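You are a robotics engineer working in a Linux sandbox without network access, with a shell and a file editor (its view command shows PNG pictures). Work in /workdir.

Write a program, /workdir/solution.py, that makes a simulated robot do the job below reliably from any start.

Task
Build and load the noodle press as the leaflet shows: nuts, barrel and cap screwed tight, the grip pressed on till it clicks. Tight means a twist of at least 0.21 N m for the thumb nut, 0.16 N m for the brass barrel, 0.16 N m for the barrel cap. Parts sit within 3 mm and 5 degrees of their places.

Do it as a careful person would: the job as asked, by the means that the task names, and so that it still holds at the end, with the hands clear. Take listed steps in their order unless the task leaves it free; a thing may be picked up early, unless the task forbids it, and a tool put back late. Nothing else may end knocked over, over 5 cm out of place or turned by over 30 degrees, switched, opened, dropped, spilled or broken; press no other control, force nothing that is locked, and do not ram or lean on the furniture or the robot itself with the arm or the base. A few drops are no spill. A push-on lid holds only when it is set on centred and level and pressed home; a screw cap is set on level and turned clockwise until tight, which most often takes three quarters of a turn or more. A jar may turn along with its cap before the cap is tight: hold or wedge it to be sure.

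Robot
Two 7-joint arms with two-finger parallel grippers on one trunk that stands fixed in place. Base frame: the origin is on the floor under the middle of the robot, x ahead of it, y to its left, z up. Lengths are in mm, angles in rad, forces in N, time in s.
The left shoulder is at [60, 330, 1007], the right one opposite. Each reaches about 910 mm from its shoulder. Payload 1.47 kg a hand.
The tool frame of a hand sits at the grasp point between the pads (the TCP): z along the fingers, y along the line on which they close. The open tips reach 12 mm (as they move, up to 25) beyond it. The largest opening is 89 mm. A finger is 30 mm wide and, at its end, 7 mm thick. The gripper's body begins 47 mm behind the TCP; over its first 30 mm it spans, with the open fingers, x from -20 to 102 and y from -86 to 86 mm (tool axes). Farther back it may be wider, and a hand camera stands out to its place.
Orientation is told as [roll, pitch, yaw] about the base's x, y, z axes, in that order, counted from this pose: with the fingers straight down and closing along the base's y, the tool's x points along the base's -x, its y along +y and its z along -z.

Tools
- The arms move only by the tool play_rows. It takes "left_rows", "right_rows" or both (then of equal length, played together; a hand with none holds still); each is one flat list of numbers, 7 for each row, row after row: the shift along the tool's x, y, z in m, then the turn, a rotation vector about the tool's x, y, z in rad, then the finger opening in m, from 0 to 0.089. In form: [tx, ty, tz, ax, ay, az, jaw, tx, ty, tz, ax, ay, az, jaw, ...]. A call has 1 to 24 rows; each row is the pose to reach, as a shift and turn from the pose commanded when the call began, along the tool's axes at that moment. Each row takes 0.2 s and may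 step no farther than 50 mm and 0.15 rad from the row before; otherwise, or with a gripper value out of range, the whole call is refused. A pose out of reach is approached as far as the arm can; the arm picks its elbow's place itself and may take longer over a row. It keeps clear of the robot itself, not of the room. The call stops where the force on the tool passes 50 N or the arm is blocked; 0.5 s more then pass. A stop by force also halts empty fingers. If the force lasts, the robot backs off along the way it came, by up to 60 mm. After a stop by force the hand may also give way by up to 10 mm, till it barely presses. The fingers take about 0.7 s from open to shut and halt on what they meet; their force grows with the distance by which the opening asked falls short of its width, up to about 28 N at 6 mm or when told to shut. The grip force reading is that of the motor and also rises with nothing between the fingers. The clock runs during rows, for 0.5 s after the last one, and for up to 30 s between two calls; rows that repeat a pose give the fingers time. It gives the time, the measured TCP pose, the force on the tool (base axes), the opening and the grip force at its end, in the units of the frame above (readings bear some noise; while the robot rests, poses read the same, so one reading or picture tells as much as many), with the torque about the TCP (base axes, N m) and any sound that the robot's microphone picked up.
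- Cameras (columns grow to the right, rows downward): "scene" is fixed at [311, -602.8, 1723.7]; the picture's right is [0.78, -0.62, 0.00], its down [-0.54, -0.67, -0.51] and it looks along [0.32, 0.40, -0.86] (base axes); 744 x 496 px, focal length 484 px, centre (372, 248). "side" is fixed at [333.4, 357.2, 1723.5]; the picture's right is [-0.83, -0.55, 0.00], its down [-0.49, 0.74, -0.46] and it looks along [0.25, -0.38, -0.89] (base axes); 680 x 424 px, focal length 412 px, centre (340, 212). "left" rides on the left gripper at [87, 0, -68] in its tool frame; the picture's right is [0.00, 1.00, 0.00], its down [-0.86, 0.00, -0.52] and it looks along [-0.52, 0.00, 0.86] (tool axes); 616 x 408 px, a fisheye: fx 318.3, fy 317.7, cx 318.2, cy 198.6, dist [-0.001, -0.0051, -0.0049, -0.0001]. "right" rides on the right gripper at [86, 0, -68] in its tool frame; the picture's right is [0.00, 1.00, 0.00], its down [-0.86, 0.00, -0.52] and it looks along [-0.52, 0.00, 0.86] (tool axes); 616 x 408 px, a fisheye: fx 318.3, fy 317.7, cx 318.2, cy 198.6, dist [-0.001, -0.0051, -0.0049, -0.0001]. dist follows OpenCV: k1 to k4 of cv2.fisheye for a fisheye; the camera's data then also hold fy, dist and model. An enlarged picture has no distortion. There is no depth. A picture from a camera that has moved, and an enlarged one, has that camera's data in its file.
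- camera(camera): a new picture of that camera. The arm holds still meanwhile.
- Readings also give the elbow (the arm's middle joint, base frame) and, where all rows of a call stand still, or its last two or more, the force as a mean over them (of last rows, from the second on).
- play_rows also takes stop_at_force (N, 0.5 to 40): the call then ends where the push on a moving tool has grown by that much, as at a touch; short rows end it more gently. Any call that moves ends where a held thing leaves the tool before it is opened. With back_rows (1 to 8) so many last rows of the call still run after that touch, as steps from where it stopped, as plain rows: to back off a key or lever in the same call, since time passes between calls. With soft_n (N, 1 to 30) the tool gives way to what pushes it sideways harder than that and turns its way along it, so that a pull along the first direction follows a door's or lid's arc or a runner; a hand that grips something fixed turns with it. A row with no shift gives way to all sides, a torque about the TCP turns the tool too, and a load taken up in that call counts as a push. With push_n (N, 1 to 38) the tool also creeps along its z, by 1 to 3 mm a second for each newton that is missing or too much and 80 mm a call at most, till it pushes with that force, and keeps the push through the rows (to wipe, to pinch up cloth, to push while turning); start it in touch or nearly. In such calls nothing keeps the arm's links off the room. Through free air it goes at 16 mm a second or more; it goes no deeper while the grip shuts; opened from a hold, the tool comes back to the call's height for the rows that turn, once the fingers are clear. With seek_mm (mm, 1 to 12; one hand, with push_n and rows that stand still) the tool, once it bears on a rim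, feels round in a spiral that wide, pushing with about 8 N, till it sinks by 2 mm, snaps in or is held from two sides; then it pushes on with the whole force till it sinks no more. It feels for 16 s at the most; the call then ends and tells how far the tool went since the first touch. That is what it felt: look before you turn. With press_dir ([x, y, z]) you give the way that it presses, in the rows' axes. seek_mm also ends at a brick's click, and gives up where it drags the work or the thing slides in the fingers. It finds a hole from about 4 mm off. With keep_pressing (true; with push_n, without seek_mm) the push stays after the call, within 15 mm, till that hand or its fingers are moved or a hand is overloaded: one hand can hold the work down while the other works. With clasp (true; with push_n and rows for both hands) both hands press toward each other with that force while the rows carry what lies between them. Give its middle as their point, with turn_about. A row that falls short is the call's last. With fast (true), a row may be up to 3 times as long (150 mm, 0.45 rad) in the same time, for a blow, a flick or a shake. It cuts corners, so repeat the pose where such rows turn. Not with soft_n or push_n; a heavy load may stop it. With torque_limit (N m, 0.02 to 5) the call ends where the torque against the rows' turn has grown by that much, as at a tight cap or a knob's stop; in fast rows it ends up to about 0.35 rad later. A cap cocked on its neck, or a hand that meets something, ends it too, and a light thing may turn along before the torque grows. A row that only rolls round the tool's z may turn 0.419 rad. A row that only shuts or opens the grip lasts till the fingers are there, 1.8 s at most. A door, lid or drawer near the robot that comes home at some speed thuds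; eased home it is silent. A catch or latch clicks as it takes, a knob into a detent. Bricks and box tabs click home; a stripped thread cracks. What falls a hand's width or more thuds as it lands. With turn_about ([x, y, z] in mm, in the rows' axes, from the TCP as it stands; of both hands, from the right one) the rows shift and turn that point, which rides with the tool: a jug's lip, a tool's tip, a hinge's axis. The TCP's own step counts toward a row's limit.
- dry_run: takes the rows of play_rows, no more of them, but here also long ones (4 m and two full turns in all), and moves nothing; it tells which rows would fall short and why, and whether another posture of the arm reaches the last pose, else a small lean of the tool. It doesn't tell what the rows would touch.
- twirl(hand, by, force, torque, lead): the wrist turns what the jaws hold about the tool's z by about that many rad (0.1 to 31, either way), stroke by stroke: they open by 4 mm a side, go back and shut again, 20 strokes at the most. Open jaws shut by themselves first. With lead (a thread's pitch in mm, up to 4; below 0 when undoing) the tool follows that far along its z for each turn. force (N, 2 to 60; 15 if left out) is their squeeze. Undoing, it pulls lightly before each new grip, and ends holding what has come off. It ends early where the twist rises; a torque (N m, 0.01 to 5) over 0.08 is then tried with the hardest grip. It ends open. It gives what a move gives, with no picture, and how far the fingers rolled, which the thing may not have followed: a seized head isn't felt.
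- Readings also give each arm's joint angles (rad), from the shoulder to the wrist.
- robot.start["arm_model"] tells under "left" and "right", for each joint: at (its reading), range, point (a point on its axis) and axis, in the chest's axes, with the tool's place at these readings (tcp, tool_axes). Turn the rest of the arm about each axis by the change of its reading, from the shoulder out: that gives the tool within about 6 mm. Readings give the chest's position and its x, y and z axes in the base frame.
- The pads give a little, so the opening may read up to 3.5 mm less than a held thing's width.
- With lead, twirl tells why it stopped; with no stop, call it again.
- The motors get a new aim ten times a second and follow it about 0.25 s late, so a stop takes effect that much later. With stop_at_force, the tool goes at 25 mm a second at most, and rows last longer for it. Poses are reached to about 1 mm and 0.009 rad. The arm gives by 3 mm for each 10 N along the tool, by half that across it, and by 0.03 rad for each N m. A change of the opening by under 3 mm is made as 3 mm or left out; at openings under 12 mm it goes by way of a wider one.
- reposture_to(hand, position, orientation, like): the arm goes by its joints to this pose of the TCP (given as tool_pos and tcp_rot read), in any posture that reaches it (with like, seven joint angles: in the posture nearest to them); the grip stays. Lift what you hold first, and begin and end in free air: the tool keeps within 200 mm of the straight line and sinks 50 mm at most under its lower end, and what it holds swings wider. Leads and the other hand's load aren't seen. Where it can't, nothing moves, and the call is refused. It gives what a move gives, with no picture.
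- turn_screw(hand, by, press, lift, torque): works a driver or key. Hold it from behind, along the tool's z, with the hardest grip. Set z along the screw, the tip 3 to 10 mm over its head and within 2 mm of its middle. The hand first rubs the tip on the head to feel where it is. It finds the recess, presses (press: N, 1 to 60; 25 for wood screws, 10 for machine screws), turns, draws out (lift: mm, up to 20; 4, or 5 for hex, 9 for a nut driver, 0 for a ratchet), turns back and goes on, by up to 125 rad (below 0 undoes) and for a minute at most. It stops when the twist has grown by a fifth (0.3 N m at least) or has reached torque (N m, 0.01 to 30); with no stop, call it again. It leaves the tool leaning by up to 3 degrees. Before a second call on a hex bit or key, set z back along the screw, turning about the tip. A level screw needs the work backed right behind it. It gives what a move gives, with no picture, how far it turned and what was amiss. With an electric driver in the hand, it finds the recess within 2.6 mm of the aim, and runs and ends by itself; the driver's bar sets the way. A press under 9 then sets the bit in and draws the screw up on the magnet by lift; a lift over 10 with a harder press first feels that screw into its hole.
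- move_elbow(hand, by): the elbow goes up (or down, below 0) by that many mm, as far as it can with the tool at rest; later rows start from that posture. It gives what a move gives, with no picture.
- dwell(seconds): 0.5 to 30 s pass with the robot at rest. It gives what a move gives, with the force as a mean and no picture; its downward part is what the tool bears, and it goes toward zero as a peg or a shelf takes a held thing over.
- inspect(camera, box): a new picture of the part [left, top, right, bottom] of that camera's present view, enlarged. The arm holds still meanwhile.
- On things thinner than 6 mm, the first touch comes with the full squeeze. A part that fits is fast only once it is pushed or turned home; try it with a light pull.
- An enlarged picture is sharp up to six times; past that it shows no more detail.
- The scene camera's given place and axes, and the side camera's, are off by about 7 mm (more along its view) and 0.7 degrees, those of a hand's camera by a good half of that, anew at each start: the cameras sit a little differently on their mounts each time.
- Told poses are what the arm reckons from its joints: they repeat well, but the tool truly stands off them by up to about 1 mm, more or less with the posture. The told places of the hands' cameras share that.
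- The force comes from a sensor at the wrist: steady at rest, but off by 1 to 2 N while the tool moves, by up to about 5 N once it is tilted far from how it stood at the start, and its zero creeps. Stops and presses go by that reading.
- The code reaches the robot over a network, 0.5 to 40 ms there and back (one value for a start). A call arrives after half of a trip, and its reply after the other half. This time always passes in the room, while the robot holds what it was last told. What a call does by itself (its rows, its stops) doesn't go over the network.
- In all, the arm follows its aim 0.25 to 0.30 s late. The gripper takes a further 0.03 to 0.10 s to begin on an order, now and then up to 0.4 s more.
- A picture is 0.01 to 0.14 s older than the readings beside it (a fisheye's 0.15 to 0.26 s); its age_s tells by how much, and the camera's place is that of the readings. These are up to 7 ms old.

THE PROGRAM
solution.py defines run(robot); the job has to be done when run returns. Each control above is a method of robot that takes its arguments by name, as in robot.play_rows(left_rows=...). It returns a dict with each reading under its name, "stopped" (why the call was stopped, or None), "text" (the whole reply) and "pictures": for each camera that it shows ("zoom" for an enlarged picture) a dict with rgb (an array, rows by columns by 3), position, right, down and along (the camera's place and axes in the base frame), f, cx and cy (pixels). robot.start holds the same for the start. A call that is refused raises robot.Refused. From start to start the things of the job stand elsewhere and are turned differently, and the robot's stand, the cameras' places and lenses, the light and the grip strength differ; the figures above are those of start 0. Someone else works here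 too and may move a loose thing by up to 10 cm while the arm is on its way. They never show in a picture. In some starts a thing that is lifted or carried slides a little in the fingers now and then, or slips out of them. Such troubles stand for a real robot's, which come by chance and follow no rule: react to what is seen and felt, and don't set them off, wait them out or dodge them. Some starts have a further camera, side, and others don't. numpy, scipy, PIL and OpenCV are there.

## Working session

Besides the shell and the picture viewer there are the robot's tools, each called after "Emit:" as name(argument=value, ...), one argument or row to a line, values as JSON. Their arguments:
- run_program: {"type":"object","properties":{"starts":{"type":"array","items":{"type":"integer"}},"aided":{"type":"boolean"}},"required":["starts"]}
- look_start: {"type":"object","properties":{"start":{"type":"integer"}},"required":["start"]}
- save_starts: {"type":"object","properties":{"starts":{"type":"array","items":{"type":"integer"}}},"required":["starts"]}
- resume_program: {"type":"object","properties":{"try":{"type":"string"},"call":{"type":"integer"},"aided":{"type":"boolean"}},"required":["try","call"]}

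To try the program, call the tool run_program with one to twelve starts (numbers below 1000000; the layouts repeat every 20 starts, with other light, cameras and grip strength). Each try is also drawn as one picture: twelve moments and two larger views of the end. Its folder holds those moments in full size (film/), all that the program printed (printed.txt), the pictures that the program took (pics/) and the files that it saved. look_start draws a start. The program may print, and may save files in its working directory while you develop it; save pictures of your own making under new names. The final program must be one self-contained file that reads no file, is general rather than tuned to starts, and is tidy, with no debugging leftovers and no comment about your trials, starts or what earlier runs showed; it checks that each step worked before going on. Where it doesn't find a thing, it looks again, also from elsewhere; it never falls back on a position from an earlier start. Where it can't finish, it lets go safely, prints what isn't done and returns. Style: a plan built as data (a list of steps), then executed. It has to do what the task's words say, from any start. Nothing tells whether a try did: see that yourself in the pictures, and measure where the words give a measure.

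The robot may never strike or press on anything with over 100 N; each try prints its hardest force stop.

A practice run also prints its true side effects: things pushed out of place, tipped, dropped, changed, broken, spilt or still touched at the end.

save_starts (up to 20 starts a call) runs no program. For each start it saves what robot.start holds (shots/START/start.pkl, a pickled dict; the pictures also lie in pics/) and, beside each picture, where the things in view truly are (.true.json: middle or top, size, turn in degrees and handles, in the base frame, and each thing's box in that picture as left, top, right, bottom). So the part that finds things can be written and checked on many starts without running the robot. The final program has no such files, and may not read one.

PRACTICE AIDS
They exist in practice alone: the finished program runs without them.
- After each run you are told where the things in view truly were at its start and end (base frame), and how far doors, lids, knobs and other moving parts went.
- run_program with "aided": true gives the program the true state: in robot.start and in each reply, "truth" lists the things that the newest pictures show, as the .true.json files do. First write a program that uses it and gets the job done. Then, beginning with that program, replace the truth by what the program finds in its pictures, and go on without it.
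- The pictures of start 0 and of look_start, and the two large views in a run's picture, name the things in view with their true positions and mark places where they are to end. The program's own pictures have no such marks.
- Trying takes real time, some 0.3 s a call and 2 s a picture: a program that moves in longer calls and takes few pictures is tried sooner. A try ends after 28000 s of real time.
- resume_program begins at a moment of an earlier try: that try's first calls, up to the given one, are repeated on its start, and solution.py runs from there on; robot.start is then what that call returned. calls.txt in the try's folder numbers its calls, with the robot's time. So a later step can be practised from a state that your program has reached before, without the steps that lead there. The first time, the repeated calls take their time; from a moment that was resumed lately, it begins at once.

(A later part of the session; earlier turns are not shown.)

```bash
cd /workdir; cat src/f_find.py src/g_scene.py src/h_plan.py
```

```text
# ---------------------------------------------------------------- finding things

MAIN_COLOUR = {"base": "red", "yoke": "red", "rack": "wood", "cup": "white", "barrel": "brass", "cap": "brass",
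               "dough": "dough", "plunger": "white", "die": "steel", "grip": "brown", "nut": "black", "leg": "steel"}
SYMMETRY = {"base": THIRD, "yoke": THIRD, "rack": np.pi}
# How things rest on their side: the tilt of their axis and the height of their middle.
ON_SIDE = {"barrel": (rad(94), 26.5)}
SURE = {kind: 0.33 if kind in ("base", "rack") else 0.45 for kind in MAIN_COLOUR}
PEGS = [Pose(np.array([k * PEG_PITCH, 0, RACK_TOP])) for k in (-1, 0, 1)]


def upright(thing):
    return thing.axis[2] > 0.9


def turnable(thing):
    """Whether a turn about the vertical changes the thing's look."""
    return thing.kind in SYMMETRY or abs(thing.axis[2]) < 0.9


def resting(kind, place, yaw=0.0, on_side=False):
    """A thing at rest with its middle over a place."""
    tilt, height = ON_SIDE[kind] if on_side else (0.0, HEIGHT[kind] / 2)
    R = turn(UP * yaw) @ turn([0, tilt, 0])
    return Thing(kind, Pose(place + UP * height - R[:, 2] * HEIGHT[kind] / 2, R))


def colour_share(picture, thing, others=()):
    """How much of a thing's surface shows in the right colour, and how much of it is in sight at all."""
    right, facing = [], 0
    for solid in thing.solids:
        if solid.colour in COLOURS:
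            skin = solid.surface(2.5 if thing.kind == "leg" else RADIUS[thing.kind] / 8 + 1)
            points, normals = thing.pose.outer(skin[:, :3] + 0.3 * skin[:, 3:]), skin[:, 3:] @ thing.pose.R.T
            points = points[np.sum(normals * unit(picture.pose.p - points), axis=1) > 0.3]
            points = points[~thing.hides(points, picture.pose.p)]
            facing += len(points)
            pixels = picture.project(points[in_sight(picture, points, others)])
            right.extend(sample(picture.coloured(solid.colour), pixels))
    return (np.mean(right) if right else 0.0), len(right) / max(facing, 1)


def match(picture, things, reach, swing=0.2, others=()):
    """Fits resting things near where they are believed to be; the first one's score tells how well."""
    motions = [SLIDE_X, SLIDE_Y, TURN_Z] if turnable(things[0]) else [SLIDE_X, SLIDE_Y]
    swept = sweep(picture, things, motions, [reach, reach, swing][:len(motions)], others, 20 - 5 * len(motions))
    if things[0].kind == "base":
        swept = sweep(picture, snap(picture, swept, motions[:2], others)[0], [TURN_Z], [2 * swing], others, 60)
    things, found = max((snap(picture, start, motions, others) for start in (things, swept)), key=lambda fit: fit[1])
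    colour, seen = colour_share(picture, things[0], [*things[1:], *others])
    return [replace(things[0], score=found * min(colour / 0.7, 1.0) * min(seen / 0.3, 1.0)), *things[1:]]


def likely_places(picture, kind, places, others):
    """Where on a grid of places there are patches of a kind's colour and size, the likeliest first."""
    cell = span(places[0, 1] - places[0, 0])
    middles = places + UP * min(HEIGHT[kind] * 0.7, 25 if kind in ("cup", "barrel", "dough", "grip") else 11)
    cover = sample(picture.coloured(MAIN_COLOUR[kind]), picture.project(middles))
    cover[cover > 0] *= in_sight(picture, middles[cover > 0], others)
    size = min(RADIUS[kind] * 0.5, 25 if kind == "rack" else 45) / cell
    patch = cv2.GaussianBlur(cover, (0, 0), size) - 0.8 * cv2.GaussianBlur(cover, (0, 0), 2 * size)
    peaks = (patch > 0.04) & (patch == ndimage.maximum_filter(patch, int(2 * size) + 3))
    return places[peaks][np.argsort(-patch[peaks])]


def spot(picture, kind, places, allowed, others, tries):
    """Things of a kind that a picture may show, the best fit first."""
    found = []
    for place in [place for place in likely_places(picture, kind, places, others) if allowed(place)][:tries]:
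        guesses = [resting(kind, place, yaw) for yaw in np.arange(0, SYMMETRY.get(kind, 0.1), rad(30))]
        guesses += [resting(kind, place, yaw, True) for yaw in np.arange(0, 2 * np.pi, rad(30)) if kind in ON_SIDE]
        best = max((match(picture, [guess], 8 + RADIUS[kind] / 4, rad(17), others)[0] for guess in guesses),
                   key=lambda thing: thing.score)
        found.append(match(picture, [best], 5, 0.1, others)[0])
    return sorted(found, key=lambda thing: -thing.score)


def overlaps(thing, other):
    """Whether two things would stand in each other."""
    nearest = span(np.vstack([other.points, other.middle]) - thing.middle).min()
    return nearest < 0.7 * min(RADIUS[thing.kind], 28) and {thing.kind, other.kind} != {"leg", "rack"}


# ---------------------------------------------------------------- what is known of the scene

PARTS = {"base": 1, "yoke": 1, "rack": 1, "leg": 3, "cup": 1, "barrel": 1, "cap": 1, "dough": 1, "plunger": 1,
         "die": 1, "grip": 1, "nut": 3}


def segment_distance(points, a, b):
    share = np.clip((points - a) @ (b - a) / ((b - a) @ (b - a)), 0, 1)
    return np.linalg.norm(points - a - share[:, None] * (b - a), axis=1)


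class Lost(Trouble):
    """A thing is not where it was believed to be."""

    def __init__(self, thing):
        super().__init__(f"the {thing.kind} is not where it was")
        self.thing = thing


class Scene:
    """The table, the loose things on it, and the press as far as it is built."""

    def __init__(self, table):
        self.table = table
        self.loose = []
        self.press = []

    @property
    def things(self):
        return self.press + self.loose

    @property
    def base(self):
        return self.press[0]

    def without(self, *things):
        return [thing for thing in self.things if thing not in things]

    def near(self, thing):
        return [other for other in self.without(thing) if span(other.middle - thing.middle) < 130 + RADIUS[other.kind]]

    def missing(self, kind):
        return PARTS[kind] - sum(thing.kind == kind for thing in self.things)

    def group(self, thing):
        """A thing and all that moves along with it."""
        if thing in self.press:
            return self.press
        legs = [leg for leg in self.loose if leg.kind == "leg" and self.on_rack(leg)]
        return [thing, *legs] if thing.kind == "rack" else [thing]

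    def on_rack(self, leg):
        return upright(leg) and leg.pose.p[2] > self.table.z + RACK_TOP / 2

    def forget(self, thing):
        self.loose = [other for other in self.loose if other not in self.group(thing)]

    def move(self, thing, pose):
        pivot, vector = thing.pose.p, turn_vector(pose.R @ thing.pose.R.T)
        for member in self.group(thing):
            member.pose = member.pose.turned(vector, pivot).shifted(pose.p - pivot)

    def on_table(self, place):
        return self.table.margin(place) > -25 and self.table.leaflet_distance(place[None])[0] > -10

    def places(self, near=None, reach=150.0):
        """A grid of places over the whole top, or near a point."""
        table = self.table
        depths, asides = np.arange(-60, 560, 4.0), np.arange(table.ends[0] - 60, table.ends[1] + 60, 4.0)
        if near is not None:
            steps = np.arange(-reach, reach, 3.0)
            depths, asides = near @ table.inward - table.front + steps, near @ table.along + steps
        return table.place(*np.meshgrid(depths, asides))

    def sightings(self, picture, kind, others, near=None):
        """Things of a kind that a picture surely shows besides the others, the best fit first."""
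        guesses = spot(picture, kind, self.places(near, 150 + RADIUS[kind]), self.on_table, others, 1 + 2 * PARTS[kind])
        for rack in [thing for thing in others if thing.kind == "rack" and kind == "leg"]:
            guesses = [match(picture, [Thing(kind, rack.pose @ peg)], 12, others=others)[0] for peg in PEGS] + guesses
        found = []
        for guess in guesses:
            if guess.score > SURE[kind] and not any(overlaps(guess, other) for other in [*others, *found]):
                found.append(guess)
        return found

    def add_missing(self, picture):
        for kind in PARTS:
            if self.missing(kind):
                found = self.sightings(picture, kind, self.things)[:self.missing(kind)]
                (self.press if kind == "base" else self.loose).extend(found)
                note("found", kind, *[f"{f.middle.round()} {f.score:.2f}" for f in found])  # DEBUG

    def update(self, picture, near, carried=()):
        """Brings the things round a place up to date from a hand camera's picture; gives those that are gone."""
        gone = []
        for thing in [self.base, *self.loose]:
            group = self.group(thing)
            others = [other for other in self.near(thing) if other not in group] + [*carried]
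            if span(thing.middle - near) < 190 + RADIUS[thing.kind] and colour_share(picture, thing, others)[1] > 0.6:
                seen = match(picture, group, 16 if thing.kind == "leg" else 22, others=others)[0]
                note("  update", thing.kind, (seen.middle - thing.middle)[:2].round(1), round(seen.score, 2))  # DEBUG
                if seen.score > 0.85 * SURE[thing.kind]:
                    self.move(thing, seen.pose)
                else:
                    gone.append(thing)
        for thing in list(gone):
            found = self.sightings(picture, thing.kind, [*self.without(*gone, *self.group(thing)), *carried], thing.middle)
            note("  gone", thing.kind, *[f"{f.middle.round()} {f.score:.2f}" for f in found])  # DEBUG
            if found:
                self.move(thing, min(found, key=lambda other: np.linalg.norm(other.middle - thing.middle)).pose)
                gone.remove(thing)
        return gone

    def clearance(self, arm, pose, gap, points):
        """How far the hand and the forearm stay off the points, the table and the leaflet."""
        boxes, corners = hand_boxes(gap), hand_corners(pose, gap)
        joints = np.array([*pose.outer([[0, 0, -150], [0, 0, -WRIST_BACK - 25]]), arm.wrist(pose), arm.elbow(pose)])
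        spaces = [corners[[2, 3, 4, 7, 8, 9, 10, 11, 12, 13, 14], :, 2].min() - self.table.z,
                  joints[:, 2].min() - 55 - self.table.z,
                  self.table.leaflet_distance(corners.reshape(-1, 3)).min() - 8,
                  self.table.leaflet_distance(joints).min() - 60]
        spaces += [segment_distance(points, a, b).min(initial=np.inf) - 55 for a, b in zip(joints, joints[1:])]
        local = pose.inner(points)
        local = local[np.all((local > (-90, -120, -180)) & (local < (140, 120, 55)), axis=1)][:, None]
        beyond = np.maximum(boxes[:, 0] - local, local - boxes[:, 1])
        return (np.linalg.norm(np.maximum(beyond, 0), axis=2) + np.minimum(beyond.max(2), 0)).min(initial=min(30, *spaces))


def cloud(things):
    return np.vstack([np.zeros((0, 3)), *(thing.points for thing in things)])


# ---------------------------------------------------------------- choosing grasps


@dataclass(frozen=True)
class Hold:
    """How a part is taken."""
    width: float            # between the pads
    low: float              # the height on the part down to which the fingertips go
    floor: float            # the height on the part that a tilted finger's corner stays above
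    tilt: float             # the most tilt, in degrees, with which it is brought to the press
    aside: float = 0.0      # how far off the middle of the pads it is held
    jaw: float = 0.0        # the opening asked for; soft things are only just touched


HOLDS = {
    "cup": Hold(81.2, 17, 10, 35),
    "leg": Hold(18.0, 55, 40, 40),
    "yoke": Hold(65.6, 2, 2, 20, aside=9.5),
    "nut": Hold(29.8, 4, 2, 30),
    "die": Hold(39.8, 9.5, 9.5, 10),
    "barrel": Hold(48.6, 45, 25, 30),
    "dough": Hold(37.0, 20, 12, 35, jaw=36.0),
    "plunger": Hold(11.0, 55, 42, 40),
    "cap": Hold(56.0, 8, 3, 20),
    "grip": Hold(44.0, 10, 3, 20),
}
TILTS = (0, 5, 10, 15, 20, 25, 30, 35, 40, 45, 50, 55, 60)
SPARE = 9.0
HOVER = 100.0


@dataclass(frozen=True)
class Transfer:
    """A way to bring a thing to a goal: the arm, the tool's pose at the pick, and the thing's pose at the end."""
    cost: float
    arm: Arm
    pick: Pose
    goal: Pose


def open_gap(kind):
    return min(HOLDS[kind].width + 2 * SPARE, OPEN)


def grasp_pose(thing, heading, tilt):
    """The tool's pose for holding a thing."""
    hold, R = HOLDS[thing.kind], hand_axes(heading, tilt)
    if not upright(thing):
        return Pose(thing.pose.outer(UP * (40 + 7 * np.sin(tilt))) - 6 * R[:, 2], R)
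    aside = -min(16 * np.sin(tilt), 8.0)
    if hold.aside:
        aside = -hold.aside * np.sign(np.cos(3 * (heading - bearing(thing.pose.R[:, 0]))))
    height = max(hold.low, hold.floor + (15.5 + aside) * np.sin(tilt))
    return Pose(thing.pose.outer(UP * height) - R @ (aside, 0, fingertip(hold.width)), R)


def headings(thing, arm):
    """The headings with which a thing can be taken."""
    if not upright(thing):
        return bearing(thing.axis) + np.array([np.pi, 0])
    if thing.kind == "yoke":
        return bearing(thing.pose.R[:, 0]) + np.arange(6) * np.pi / 3
    return arm.azimuth(thing.middle) + rad(np.arange(-140, 141, 10))


def pose_cost(scene, arm, pose, gap, points, rise):
    """How awkward it is to come straight down to a pose from so far above it; infinite if it can't be done."""
    if not (arm.reaches(pose) and arm.reaches(pose.raised(rise))):
        return np.inf
    points = points[points[:, 2] > hand_corners(pose, gap)[..., 2].min() - 2]
    space = min(scene.clearance(arm, pose.raised(height), gap, points) for height in (0, 30))
    if space < 2.5:
        return np.inf
    return 0.2 * max(18 - space, 0) ** 2 + 2 * abs(arm.swing(pose)) + 0.5 * max(15 - arm.slack(pose), 0)


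def picks(scene, thing, arm, tilt, points):
    """The costs and tool poses with which an arm can take a thing at this tilt, the best first."""
    poses = [grasp_pose(thing, heading, tilt) for heading in headings(thing, arm)]
    costs = [pose_cost(scene, arm, pose, open_gap(thing.kind), points, 60) for pose in poses]
    return [(costs[index] + np.degrees(tilt), poses[index]) for index in np.argsort(costs) if costs[index] < np.inf]


def best_transfer(scene, arms, thing, goals, tilts, rise=60.0, extra=()):
    """The least awkward way to bring a thing to one of the goals, or None."""
    best, points = Transfer(np.inf, None, None, None), cloud([*scene.without(thing), *extra])
    for tilt, arm in itertools.product(tilts, arms):
        options = picks(scene, thing, arm, rad(tilt), points) if tilt < best.cost else []
        for cost, pick in options[:6 if turnable(thing) else 1]:
            for goal in goals:
                place = goal @ thing.pose.inverse() @ pick
                if place.R[2, 2] < -0.3 and cost < best.cost:
                    total = cost + pose_cost(scene, arm, place, min(HOLDS[thing.kind].width + 10, OPEN), points, rise)
                    best = min(best, Transfer(total, arm, pick, goal), key=lambda transfer: transfer.cost)
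    return best if best.arm else None


def turned_goals(thing, pose):
    """A goal with all the turns about the vertical that leave the thing's fit the same."""
    return [pose.turned(UP * yaw) for yaw in np.arange(0, 6.28, SYMMETRY.get(thing.kind, rad(10)))]


def free_places(scene, thing, arms, count=12):
    """Places on the table where a thing can wait, roomy and within easy reach of the arms; the best first."""
    table = scene.table
    places = table.place(*np.meshgrid(np.arange(RADIUS[thing.kind] + 40, 340, 15), np.arange(*table.ends, 15)))
    places = np.array([place for place in places.reshape(-1, 3) if table.margin(place) > RADIUS[thing.kind] + 30])
    room = cKDTree(flat(cloud(scene.without(thing)))).query(flat(places))[0] - RADIUS[thing.kind]
    costs = np.where(room > 22, 2 * np.maximum(70 - room, 0), np.inf) + np.maximum(210 - span(places - scene.base.middle), 0)
    for arm in arms:
        distance = span(places - arm.shoulder)
        costs += np.maximum(distance - 660, 0) + 0.1 * abs(distance - 500)
    chosen = []
    while len(chosen) < count and costs.min() < np.inf:
        chosen.append(places[np.argmin(costs)])
        costs[span(places - chosen[-1]) < 40] = np.inf
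    return chosen


def standing_transfer(scene, arms, thing):
    """A way to stand a lying thing on its foot, or None."""
    tilts, points = (55, 60, 65), cloud(scene.without(thing))
    for arm in [arm for arm in arms if any(picks(scene, thing, arm, rad(tilt), points) for tilt in tilts)]:
        goals = [Pose(place, turn(UP * (arm.azimuth(place) + rad(yaw))))
                 for place in free_places(scene, thing, [arm]) for yaw in range(120, 241, 20)]
        transfer = best_transfer(scene, [arm], thing, goals, tilts)
        if transfer:
            return transfer
    return None


def staging_transfer(scene, arms, thing, onward):
    """A way to bring a thing to a free place from which onward() finds a way on, or None."""
    options, present, points = [], thing.pose, cloud(scene.without(thing))
    builder = min(arms, key=lambda arm: span(scene.base.middle - arm.shoulder))
    for arm in [arm for arm in arms if any(picks(scene, thing, arm, rad(tilt), points) for tilt in TILTS)]:
        enough = len(options) + 3
        for place in free_places(scene, thing, [arm, builder]):
            goals = [resting(thing.kind, place, arm.azimuth(place) + rad(yaw), not upright(thing)).pose
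                     for yaw in (range(0, 360, 15) if upright(thing) else [180])]
            first = best_transfer(scene, [arm], thing, goals, TILTS) if len(options) < enough else None
            if first:
                thing.pose = first.goal
                second = onward()
                thing.pose = present
                options += [replace(first, cost=first.cost + second.cost)] if second else []
    return min(options, key=lambda transfer: transfer.cost, default=None)
```

```bash
cd /workdir; cat src/i_move.py src/j_hand.py src/k_build.py src/l_run.py
```

```text
# ---------------------------------------------------------------- moving about and looking

# Swing and tilt in degrees; then how far above its lowest view, short of the thing and beside it the hand stands.
CALIBRATION_VIEWS = ((140, 0, 100, 0, 0), (140, 0, 0, 0, 0), (70, 0, 0, 10, 0), (0, 25, 20, 60, 90), (0, 25, 0, 40, -70),
                     (-70, 0, 0, 10, 0), (-140, 0, 0, 0, 0))


class Observer:
    """Moves the arms through free air and keeps the scene up to date."""

    def __init__(self, robot):
        self.link = Link(robot)
        self.arms = [Arm(self.link, side) for side in ("right", "left")]
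        self.cameras = [camera for camera in ("scene", "side") if camera in robot.start["pictures"]]
        self.scene = Scene(Table(Picture(robot.start["pictures"]["scene"])))

    def way(self, arm, goal, gap):
        """The lowest way to a pose, swinging round the shoulder, that keeps well above everything."""
        scene, points = self.scene, cloud(self.scene.without(arm.held))
        tree = cKDTree(points)

        def space(pose):
            loads = [thing.points for thing in arm.carried(pose)]
            return min([scene.clearance(arm, pose, gap, points)]
                       + [min(tree.query(load)[0].min(), scene.table.leaflet_distance(load).min()) for load in loads])

        def hang(pose):
            return pose.p[2] - min(part[..., 2].min() for part in [hand_corners(pose, gap), cloud(arm.carried(pose))] if len(part))

        start, end = arm.polar(arm.pose, True), arm.polar(goal)
        need = min(22, space(arm.pose) - 2, space(goal) - 2)
        lowest = scene.table.z + 105 + max(hang(arm.pose), hang(goal)) if span(goal.p - arm.pose.p) > 70 else 0
        for height in max(start[2], end[2], lowest) + np.arange(0, 260, 25):
            stops = [start, np.r_[start[:2], height, start[3:]], np.r_[end[:2], height, end[3:]], end]
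            way = [arm.from_polar(polar) for a, b in zip(stops, stops[1:])
                   for polar in np.linspace(a, b, int(np.max(abs(b - a) / (0.04, 25, 25, 0.25, 0.15))) + 2)[1:]]
            if all(space(pose) > need for pose in way):
                return way[:-1] + [goal]
        raise Trouble(f"there is no free way for the {arm.side} arm")

    def travel(self, arm, goal, jaw=None):
        for other in self.arms:
            if other is not arm:
                self.park(other)
        if not arm.held and span(goal.p - arm.pose.p) > 100 and arm.contorted():
            self.park(arm)
        arm.go(*self.way(arm, goal, max(arm.gap, jaw or 0)), jaw=jaw)
        note("  travel", arm.side, goal.p.round(), "joints", arm.reading("joint angles"), "off", (arm.pose.p - goal.p).round(1))  # DEBUG

    def park(self, arm):
        """Swings an arm aside and gives it back its plain posture, with the elbow on top."""
        if not arm.parked:
            azimuth = bearing(self.scene.table.inward) + np.sign(arm.shoulder[1]) * rad(55)
            pose = arm.from_polar([azimuth, 380, 1100, 0, 0])
            arm.go(*self.way(arm, pose, arm.gap))
            if abs(arm.reading("joint angles")[2]) > 0.3:
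                self.link.call("reposture_to", hand=arm.side, position=pose.p.tolist(),
                               orientation=Rotation.from_matrix(pose.R @ FINGERS_DOWN).as_euler("xyz").tolist(),
                               like=[float(-arm.roll_sign * azimuth), -0.33, 0, 1.99, 0, 1.48, 0])
            arm.parked = True

    def survey(self):
        """Looks for all that is not known yet: with the fixed cameras, then with the arms aside, then by hand."""
        scene, table = self.scene, self.scene.table
        top = table.place(*np.meshgrid(np.arange(10, 480, 30), np.arange(*table.ends, 30))).reshape(-1, 3)

        def pictures():
            yield from (self.link.mosaic(camera, np.vstack([top, top + 80 * UP])) for camera in self.cameras)
            for arm in self.arms:
                self.park(arm)
            yield from (self.link.mosaic(camera, np.vstack([top, top + 80 * UP])) for camera in self.cameras)
            for arm, side in itertools.product(self.arms, (-40, -20, 0, 20, 40)):
                pose = arm.from_polar([bearing(table.inward) + rad(side), 620, table.z + 330, 0, rad(25)])
                if table.margin(pose.p) > -60:
                    self.travel(arm, pose, OPEN)
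                    yield arm.look()

        for picture in pictures():
            scene.add_missing(picture)
            keep("survey", picture, scene.things)  # DEBUG
            if not any(scene.missing(kind) for kind in PARTS):
                return

    def calibrate(self, arm):
        """Finds how a hand camera truly sits, from views all round the base or, if that is too far, another thing."""
        scene = self.scene
        thing = min([scene.base, *(thing for thing in scene.loose if thing.kind in ("yoke", "cup", "cap", "dough", "nut"))],
                    key=lambda thing: max(span(thing.middle - arm.shoulder) - 690, 0) - RADIUS[thing.kind])
        first, pictures = thing.middle, []
        motions = [SLIDE_X, SLIDE_Y, SLIDE_Z] + ([TURN_Z] if turnable(thing) else [])

        def fit(picture, reach):
            seen = sweep(picture, match(picture, [thing], reach, others=scene.without(thing)), motions[:3], [3, 3, 10])
            return snap(picture, seen, motions, scene.without(thing))[0][0]

        height = max(cloud(scene.group(thing))[:, 2].max() + 70, scene.table.z + 135)
        for swing, tilt, rise, short, aside in CALIBRATION_VIEWS:
            radius = span(thing.middle - arm.shoulder) - short
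            view = [arm.azimuth(thing.middle) + aside / radius, radius, height + rise, rad(swing), rad(tilt)]
            self.travel(arm, arm.from_polar(view), OPEN)
            if not pictures:
                seen = match(arm.look(), [thing], 40)[0]
                if seen.score > SURE[thing.kind] and not any(other.mount_error for other in self.arms):
                    for other in scene.things:
                        other.pose = other.pose.shifted(seen.middle - first)
                self.glance(arm, thing)
            pictures.append(arm.look(thing.points, 15))
        error, sightings = Pose(np.zeros(3)), [fit(picture, 18) for picture in pictures]
        for _ in range(2):
            change, seen, miss = mount_error(pictures, sightings)
            error = change @ error
            for picture in pictures:
                picture.remount(change)
            sightings = [snap(picture, [seen], motions, scene.without(thing))[0][0] for picture in pictures]
        note("calibrated", arm.side, "on", thing.kind, error.p, np.degrees(turn_vector(error.R)), "miss", round(miss, 2), "z", round(seen.pose.p[2], 1), truly(seen), *[(s.pose.p - seen.pose.p).round(1) for s in sightings])  # DEBUG
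        [keep(f"cal{n}", p, [s]) for n, (p, s) in enumerate(zip(pictures, sightings))]  # DEBUG
        if miss > 0.6:
            raise Trouble(f"the views of the {arm.side} camera do not agree")
        arm.mount_error = error
        scene.move(thing, seen.pose.raised(thing.pose.p[2] - seen.pose.p[2]))

    def glance(self, arm, thing):
        """Makes sure with the hand camera that a thing and its neighbours are still where they were."""
        scene = self.scene
        picture = arm.look()
        gone = scene.update(picture, thing.middle, arm.carried())
        keep("glance", picture, scene.things)  # DEBUG
        if thing in gone:
            raise Lost(thing)

    def measure(self, arm, thing, reach=6.0):
        """Takes a close look at a loose thing, or at a part of the press; gives how far it stood off."""
        scene, before = self.scene, thing.points
        picture, others = arm.look(thing.points, reach + 6), scene.near(thing) + arm.carried()
        seen = match(picture, [thing], reach, 0.08, others)[0]
        note("  measure", thing.kind, (seen.middle - thing.middle)[:2].round(1), round(seen.score, 2), truly(seen))  # DEBUG
        keep("measure", picture, [seen], others)  # DEBUG
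        if seen.score < 0.7 * SURE[thing.kind]:
            return np.inf
        scene.move(thing, seen.pose)
        return span(thing.points - before).max()


# ---------------------------------------------------------------- handling the parts

SIDE_GIVE = 0.15


class Handler(Observer):
    """Picks things up, carries them and sets them down."""

    @staticmethod
    def approach(arm, thing, pose):
        """Comes down from just above with the open fingers on either side of a thing."""
        if arm.follow([pose.raised(arm.pose.p[2] - pose.p[2] - 4), pose], 25, stop_at_force=5)["stopped"]:
            raise Trouble(f"the fingers met something on their way to the {thing.kind}")

    @staticmethod
    def shut(arm, thing):
        arm.rest(1, HOLDS[thing.kind].jaw)
        if not -3.6 < arm.gap - HOLDS[thing.kind].width < 2:
            raise Trouble(f"the fingers did not shut on the {thing.kind}")

    def pick(self, thing, plan):
        """Takes a loose thing in the way that the plan gives for where it lies; gives that transfer."""
        for _ in range(5):
            transfer = plan()
            if not transfer:
                raise Trouble(f"the {thing.kind} cannot be taken where it lies")
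            arm, before = transfer.arm, thing.pose
            note("pick", thing.kind, arm.side, "cost", round(transfer.cost), "swing, tilt", np.degrees(arm.polar(transfer.pick)[3:]).round())  # DEBUG
            if not arm.mount_error:
                self.calibrate(arm)
                continue
            self.travel(arm, self.above(arm, transfer.pick, HOVER), OPEN)
            self.glance(arm, thing)
            self.measure(arm, thing)
            transfer = plan()
            if not transfer or transfer.arm is not arm or span(thing.pose.p - before.p) > 25:
                continue
            heading, tilt, gap = heading_of(transfer.pick.R), tilt_of(transfer.pick.R), open_gap(thing.kind)
            rise = thing.points[:, 2].max() + 8 - hand_corners(transfer.pick, gap)[0, :, 2].min()
            self.travel(arm, transfer.pick.raised(rise), gap)
            if self.measure(arm, thing, 4) > 3:
                continue
            pose = grasp_pose(thing, min(headings(thing, arm), key=lambda h: abs(wrap(h - heading))), tilt)
            self.approach(arm, thing, pose)
            self.shut(arm, thing)
            note("  grasp", thing.kind, "gap", arm.gap, "grip", arm.reading("gripper_force"), "force", arm.force, "off", pose.inner(arm.pose.p))  # DEBUG
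            self.scene.loose.remove(thing)
            arm.held, arm.hold = thing, arm.pose.inverse() @ thing.pose
            arm.hold = arm.hold.shifted((0, -arm.hold.outer(UP * HOLDS[thing.kind].low)[1], 0))
            self.check_hold(arm)  # DEBUG
            arm.go(arm.pose.raised(25), speed=50)
            arm.go(self.above(arm, arm.pose, 35))
            self.check_hold(arm)
            return transfer
        raise Trouble(f"the {thing.kind} does not stay in its place")

    @staticmethod
    def above(arm, pose, height):
        return arm.from_polar(arm.polar(pose.raised(height)))

    def check_hold(self, arm):
        """Looks at how the held thing sits between the fingers."""
        thing = arm.carried()[0]
        picture = arm.look(thing.points, 8)
        ahead, across = level(heading_of(arm.pose.R)), arm.pose.R[:, 1]
        motions = [np.r_[ahead, 0, 0, 0], np.r_[across, 0, 0, 0], SLIDE_Z, np.r_[0, 0, 0, across], TURN_Z]
        (seen,), found = snap(picture, sweep(picture, [thing], [motions[0], motions[1], motions[3]], [3, 1, 0.06], steps=5), motions, doubts=[2, 1, 1, 0.05, 0.05])
        note("  hold", thing.kind, "gap", arm.gap, "ahead/across/up", (np.array([ahead, across, UP]) @ (seen.middle - thing.middle)), "turn", np.degrees(np.array([across, UP]) @ turn_vector(seen.pose.R @ thing.pose.R.T)), "q", round(found, 2), truly(thing))  # DEBUG
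        keep("hold", picture, [seen])  # DEBUG

    def tool_for(self, arm, goal):
        """The tool's pose that brings the held thing to a goal."""
        return goal @ arm.hold.inverse()

    def lower(self, arm, pose, force, speed=25.0):
        """Lets the held thing down toward a pose, giving way sideways, till it bears with that force.

        Gives how far above the pose the tool ends.
        """
        free, stalls = arm.force, 0
        while stalls < 2 and arm.pose.p[2] > pose.p[2] + 1.2:
            above = arm.pose.p[2] - pose.p[2]
            arm.follow([pose.raised(max(above - 30, 8) if above > 12 else 0)], speed if above > 12 else min(speed, 8),
                       stop_at_force=force)
            push = arm.force - free
            stalls = stalls + 1 if arm.pose.p[2] - pose.p[2] > above - 0.8 else 0
            note("  lower: above", round(arm.pose.p[2] - pose.p[2], 1), "aside", (arm.pose.p - pose.p)[:2], "push", push)  # DEBUG
            if span(push) > 1.5:
                pose = pose.shifted(flat(arm.pose.p - pose.p) + SIDE_GIVE * flat(push))
            elif arm.pose.p[2] < pose.p[2] + 6:
                break
        return arm.pose.p[2] - pose.p[2]

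    def release(self, arm, rise):
        """Lets go and draws the hand straight up."""
        arm.rest(1, arm.gap + 11)
        arm.held = None
        arm.go(arm.pose.raised(min(rise, 30)), self.above(arm, arm.pose, rise), speed=100)

    def relocate(self, thing, plan):
        """Brings a thing to another place or attitude on the table."""
        transfer = self.pick(thing, plan)
        arm = transfer.arm
        self.travel(arm, self.above(arm, self.tool_for(arm, transfer.goal), 60))
        self.check_hold(arm)
        pose = self.tool_for(arm, transfer.goal)
        arm.go(pose.raised(8), speed=100)
        self.lower(arm, pose.raised(-4), 6)
        thing.pose = transfer.goal
        self.scene.loose.append(thing)
        self.release(arm, HEIGHT[thing.kind] + 30)


# ---------------------------------------------------------------- building the press


@dataclass(frozen=True)
class Step:
    """One part of the leaflet. Heights are those of the part's underside over the table."""
    kind: str
    meets: float            # where it first meets the press
    rests: float            # where it is let go, or begins to be screwed or pressed
    seat: float             # where it ends
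    on_stud: bool = False
    twist: float = 0.0      # the least twist at which it is tight
    pitch: float = 0.0
    clicks: bool = False
    force: float = 6.0      # with which it is set down


class Builder(Handler):
    """Carries out the steps."""

    def seats(self, step):
        """The free places of a step's part, as poses counted from the base."""
        base = self.scene.base
        taken = [base.pose.inner(part.pose.p) for part in self.scene.press if part.kind == step.kind]
        places = [place for place in (STUDS if step.on_stud else [np.zeros(3)]) if all(span(place - t) > 20 for t in taken)]
        return [Pose(place + UP * step.seat) for place in places]

    def headroom(self, step):
        """How far over its resting height a part has to be to pass over the press."""
        return max(cloud(self.scene.press)[:, 2].max() + 15 - self.scene.base.pose.p[2] - step.rests, 25)

    def press_transfer(self, step, thing):
        goals = [goal for seat in self.seats(step)
                 for goal in turned_goals(thing, self.scene.base.pose @ seat.raised(step.rests - step.seat))]
        tilts = [tilt for tilt in TILTS if tilt <= HOLDS[thing.kind].tilt]
        return best_transfer(self.scene, self.arms, thing, goals, tilts, self.headroom(step))

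    def fetch(self, step):
        """Gets a step's part into a hand, by way of other places if need be; gives the arm and the part's seat."""
        scene = self.scene
        thing = min((thing for thing in scene.loose if thing.kind == step.kind), key=lambda thing: span(thing.middle))
        if not upright(thing):
            self.relocate(thing, self.make_feasible(thing, lambda: standing_transfer(scene, self.arms, thing)))
        transfer = self.pick(thing, self.make_feasible(thing, lambda: self.press_transfer(step, thing)))
        chosen = scene.base.pose.inverse() @ transfer.goal
        seat = min(self.seats(step), key=lambda seat: span(seat.p - chosen.p))
        return transfer.arm, min(turned_goals(thing, seat), key=lambda goal: np.linalg.norm(goal.R - chosen.R))

    def make_feasible(self, thing, plan):
        """Moves a thing to a better place if the plan finds no way from where it lies; gives the plan."""
        if not plan():
            self.relocate(thing, lambda: staging_transfer(self.scene, self.arms, thing, plan))
        return plan

    def sight(self, arm, step, seat):
        """Looks at the press, and closely at the piece of it that takes a part; gives the seat in the base frame."""
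        scene = self.scene
        self.glance(arm, scene.base)
        picture = arm.look(cloud(scene.press), 6)
        seen = match(picture, scene.press, 4, 0.04, arm.carried())
        note("  press", (seen[0].middle - scene.base.middle)[:2], round(seen[0].score, 2), round(np.degrees(bearing(seen[0].pose.R[:, 0])) - 90, 1), truly(seen[0]))  # DEBUG
        keep("press", picture, seen, arm.carried())  # DEBUG
        scene.move(scene.base, seen[0].pose)
        goal = scene.base.pose @ seat
        if step.on_stud:
            host = Thing("tip", goal.raised(-step.seat))
            others = [part for part in scene.press if part is not scene.base]
        else:
            host = next((part for part in reversed(scene.press) if part.kind in ("yoke", "barrel", "plunger")), None)
            others = [part for part in scene.press if part is not host]
        if host:
            top = host.points[host.points[:, 2] > host.points[:, 2].max() - 30]
            picture = arm.look(top[span(top - goal.p) < 35], 10)
            seen = match(picture, [host], 3, 0.01, others + arm.carried())[0]
            note("  host", host.kind, (seen.middle - host.middle)[:2], round(seen.score, 2))  # DEBUG
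            keep("host", picture, [seen], others + arm.carried())  # DEBUG
            if seen.score > 0.3:
                goal = goal.shifted(seen.pose.p - host.pose.p)
        return goal

    def insert(self, arm, step, seat):
        """Brings the held part down on its seat until it rests there."""
        scene, rise = self.scene, self.headroom(step)
        pose = self.tool_for(arm, scene.base.pose @ seat.raised(step.rests - step.seat))
        back = (min(RADIUS[step.kind], 30) + 12) * min(0.6 + 2 * np.sin(tilt_of(pose.R)), 1.5)
        self.travel(arm, self.above(arm, pose.shifted(-back * level(heading_of(pose.R))), rise + 10))
        self.check_hold(arm)
        pose = self.tool_for(arm, self.sight(arm, step, seat).raised(step.rests - step.seat))
        arm.go(pose.raised(rise), speed=100)
        arm.go_exactly(pose.raised(step.meets - step.rests + 3))
        short = self.lower(arm, pose.raised(-4), step.force) - 4
        note("  rests at", scene.base.pose.inner(arm.carried()[0].pose.p), "short", round(short, 1))  # DEBUG

    def stroke_range(self, thing):
        """The arm, the tilt and the first and last heading with which a part can be turned farthest at one go."""
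        options, points = [], cloud(self.scene.without(thing))
        for arm, tilt in itertools.product(self.arms, rad(np.array([0, 10, 20, 30]))):
            turns = headings(thing, arm)[::-1]
            costs = [pose_cost(self.scene, arm, grasp_pose(thing, heading, tilt), open_gap(thing.kind), points, 40)
                     for heading in turns]
            options += [(turns[run][0] - turns[run][-1] - 2 * tilt, arm, tilt, turns[run][0], turns[run][-1])
                        for run in ndimage.find_objects(ndimage.label(np.isfinite(costs))[0])]
        if not options:
            raise Trouble(f"the {thing.kind} cannot be turned where it is")
        return max(options, key=lambda option: option[0])[1:]

    def screw(self, step, thing):
        """Turns a part down its thread, stroke by stroke, and tightens it."""
        arm, tilt, first, last = self.stroke_range(thing)
        note("screw", thing.kind, arm.side, np.degrees([tilt, first - last]))  # DEBUG
        gap, pivot = HOLDS[thing.kind].width + 12, thing.pose.p
        if not arm.mount_error:
            self.calibrate(arm)
        self.travel(arm, grasp_pose(thing, first, tilt).raised(40), gap + 16)
        self.glance(arm, self.scene.base)
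        self.measure(arm, thing, 3)
        self.approach(arm, thing, grasp_pose(thing, first, tilt))
        turned, twists = 0.0, []
        while turned < 1.3 * (step.rests - step.seat + 1) / step.pitch * 2 * np.pi + 8:
            pivot, free = thing.pose.p, arm.force
            zero = arm.twist(pivot)
            self.shut(arm, thing)
            start, angle, push = arm.pose, 0.0, arm.force - free

            def along(angle):
                return start.turned(-UP * angle, pivot).raised(-step.pitch * angle / (2 * np.pi))

            while angle < first - last - 0.08:
                if len(twists) == 0 or len(twists) > 5 and max(twists[-5:]) < 0.1:
                    angles = np.linspace(angle, first - last, int((first - last - angle) / 0.13) + 2)[1:]
                    twists = [0.0] if arm.play([along(a) for a in angles], torque_limit=0.12)["stopped"] else []
                else:
                    arm.play([along(angle + 0.04)])
                    twists.append(arm.twist(pivot) - zero)
                angle = (heading_of(start.R) - heading_of(arm.pose.R) + 0.5) % (2 * np.pi) - 0.5
                if sum(twist > 1.7 * step.twist for twist in twists[-3:]) > 1:
                    note("  tight after", round(turned + angle, 1), np.array(twists))  # DEBUG
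                    return self.release(arm, 40)
            turned += angle
            thing.kind == "nut" or arm.look()  # DEBUG
            note("  stroke", round(turned, 1), "gap", arm.gap, "push", push, arm.force - free, "twist", round(arm.twist(pivot) - zero, 2), np.array(twists), "" if thing.kind == "nut" else truly(thing))  # DEBUG
            sunk = min(step.pitch * angle / (2 * np.pi), pivot[2] - self.scene.base.pose.p[2] - step.seat)
            thing.pose = thing.pose.shifted(0.4 * SIDE_GIVE * flat(push + arm.force - free)).raised(-sunk)
            arm.rest(1, gap)
            arm.go(*[grasp_pose(thing, heading, tilt) for heading in np.linspace(last, first, 20)], fast=True)
        raise Trouble(f"the {thing.kind} does not get tight")

    def perform(self, step):
        arm, seat = self.fetch(step)
        thing = arm.held
        self.insert(arm, step, seat)
        thing.pose = (self.scene.base.pose @ seat).raised(arm.carried()[0].pose.p[2] - 740 - step.seat if step.twist else 0)
        self.scene.press.append(thing)
        if step.clicks:
            for k in range(12):
                arm.play([arm.pose.raised(-1.5)] * 2)
                note("    push", arm.pose.p, arm.force)
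                if arm.force[2] > 36: break
        self.release(arm, self.headroom(step))
        arm.look(); note("  placed", truly(thing))  # DEBUG
        if step.twist:
            self.screw(step, thing)
            thing.pose = self.scene.base.pose @ seat
            arm.look(); note("  screwed", truly(thing), truly(self.scene.base))  # DEBUG


# ---------------------------------------------------------------- the plan

PLAN = [
    Step("cup", meets=18, rests=16, seat=16),
    *[Step("leg", meets=118, rests=16, seat=16, on_stud=True)] * 3,
    Step("yoke", meets=118, rests=91, seat=91),
    *[Step("nut", meets=118, rests=111, seat=104, on_stud=True, twist=0.21, pitch=1.25)] * 3,
    Step("die", meets=111, rests=104, seat=104),
    Step("barrel", meets=120, rests=106, seat=104, twist=0.16, pitch=1.5),
    Step("dough", meets=179, rests=168, seat=120, force=3),
    Step("plunger", meets=179, rests=155, seat=155, force=3),
    Step("cap", meets=242, rests=173, seat=171, twist=0.16, pitch=1.5),
    Step("grip", meets=242, rests=234, seat=230, clicks=True),
]


def run(robot):
    builder = Builder(robot)
    builder.survey()
    for step in PLAN:
        checkpoint(builder)  # DEBUG
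        builder.perform(step)
```

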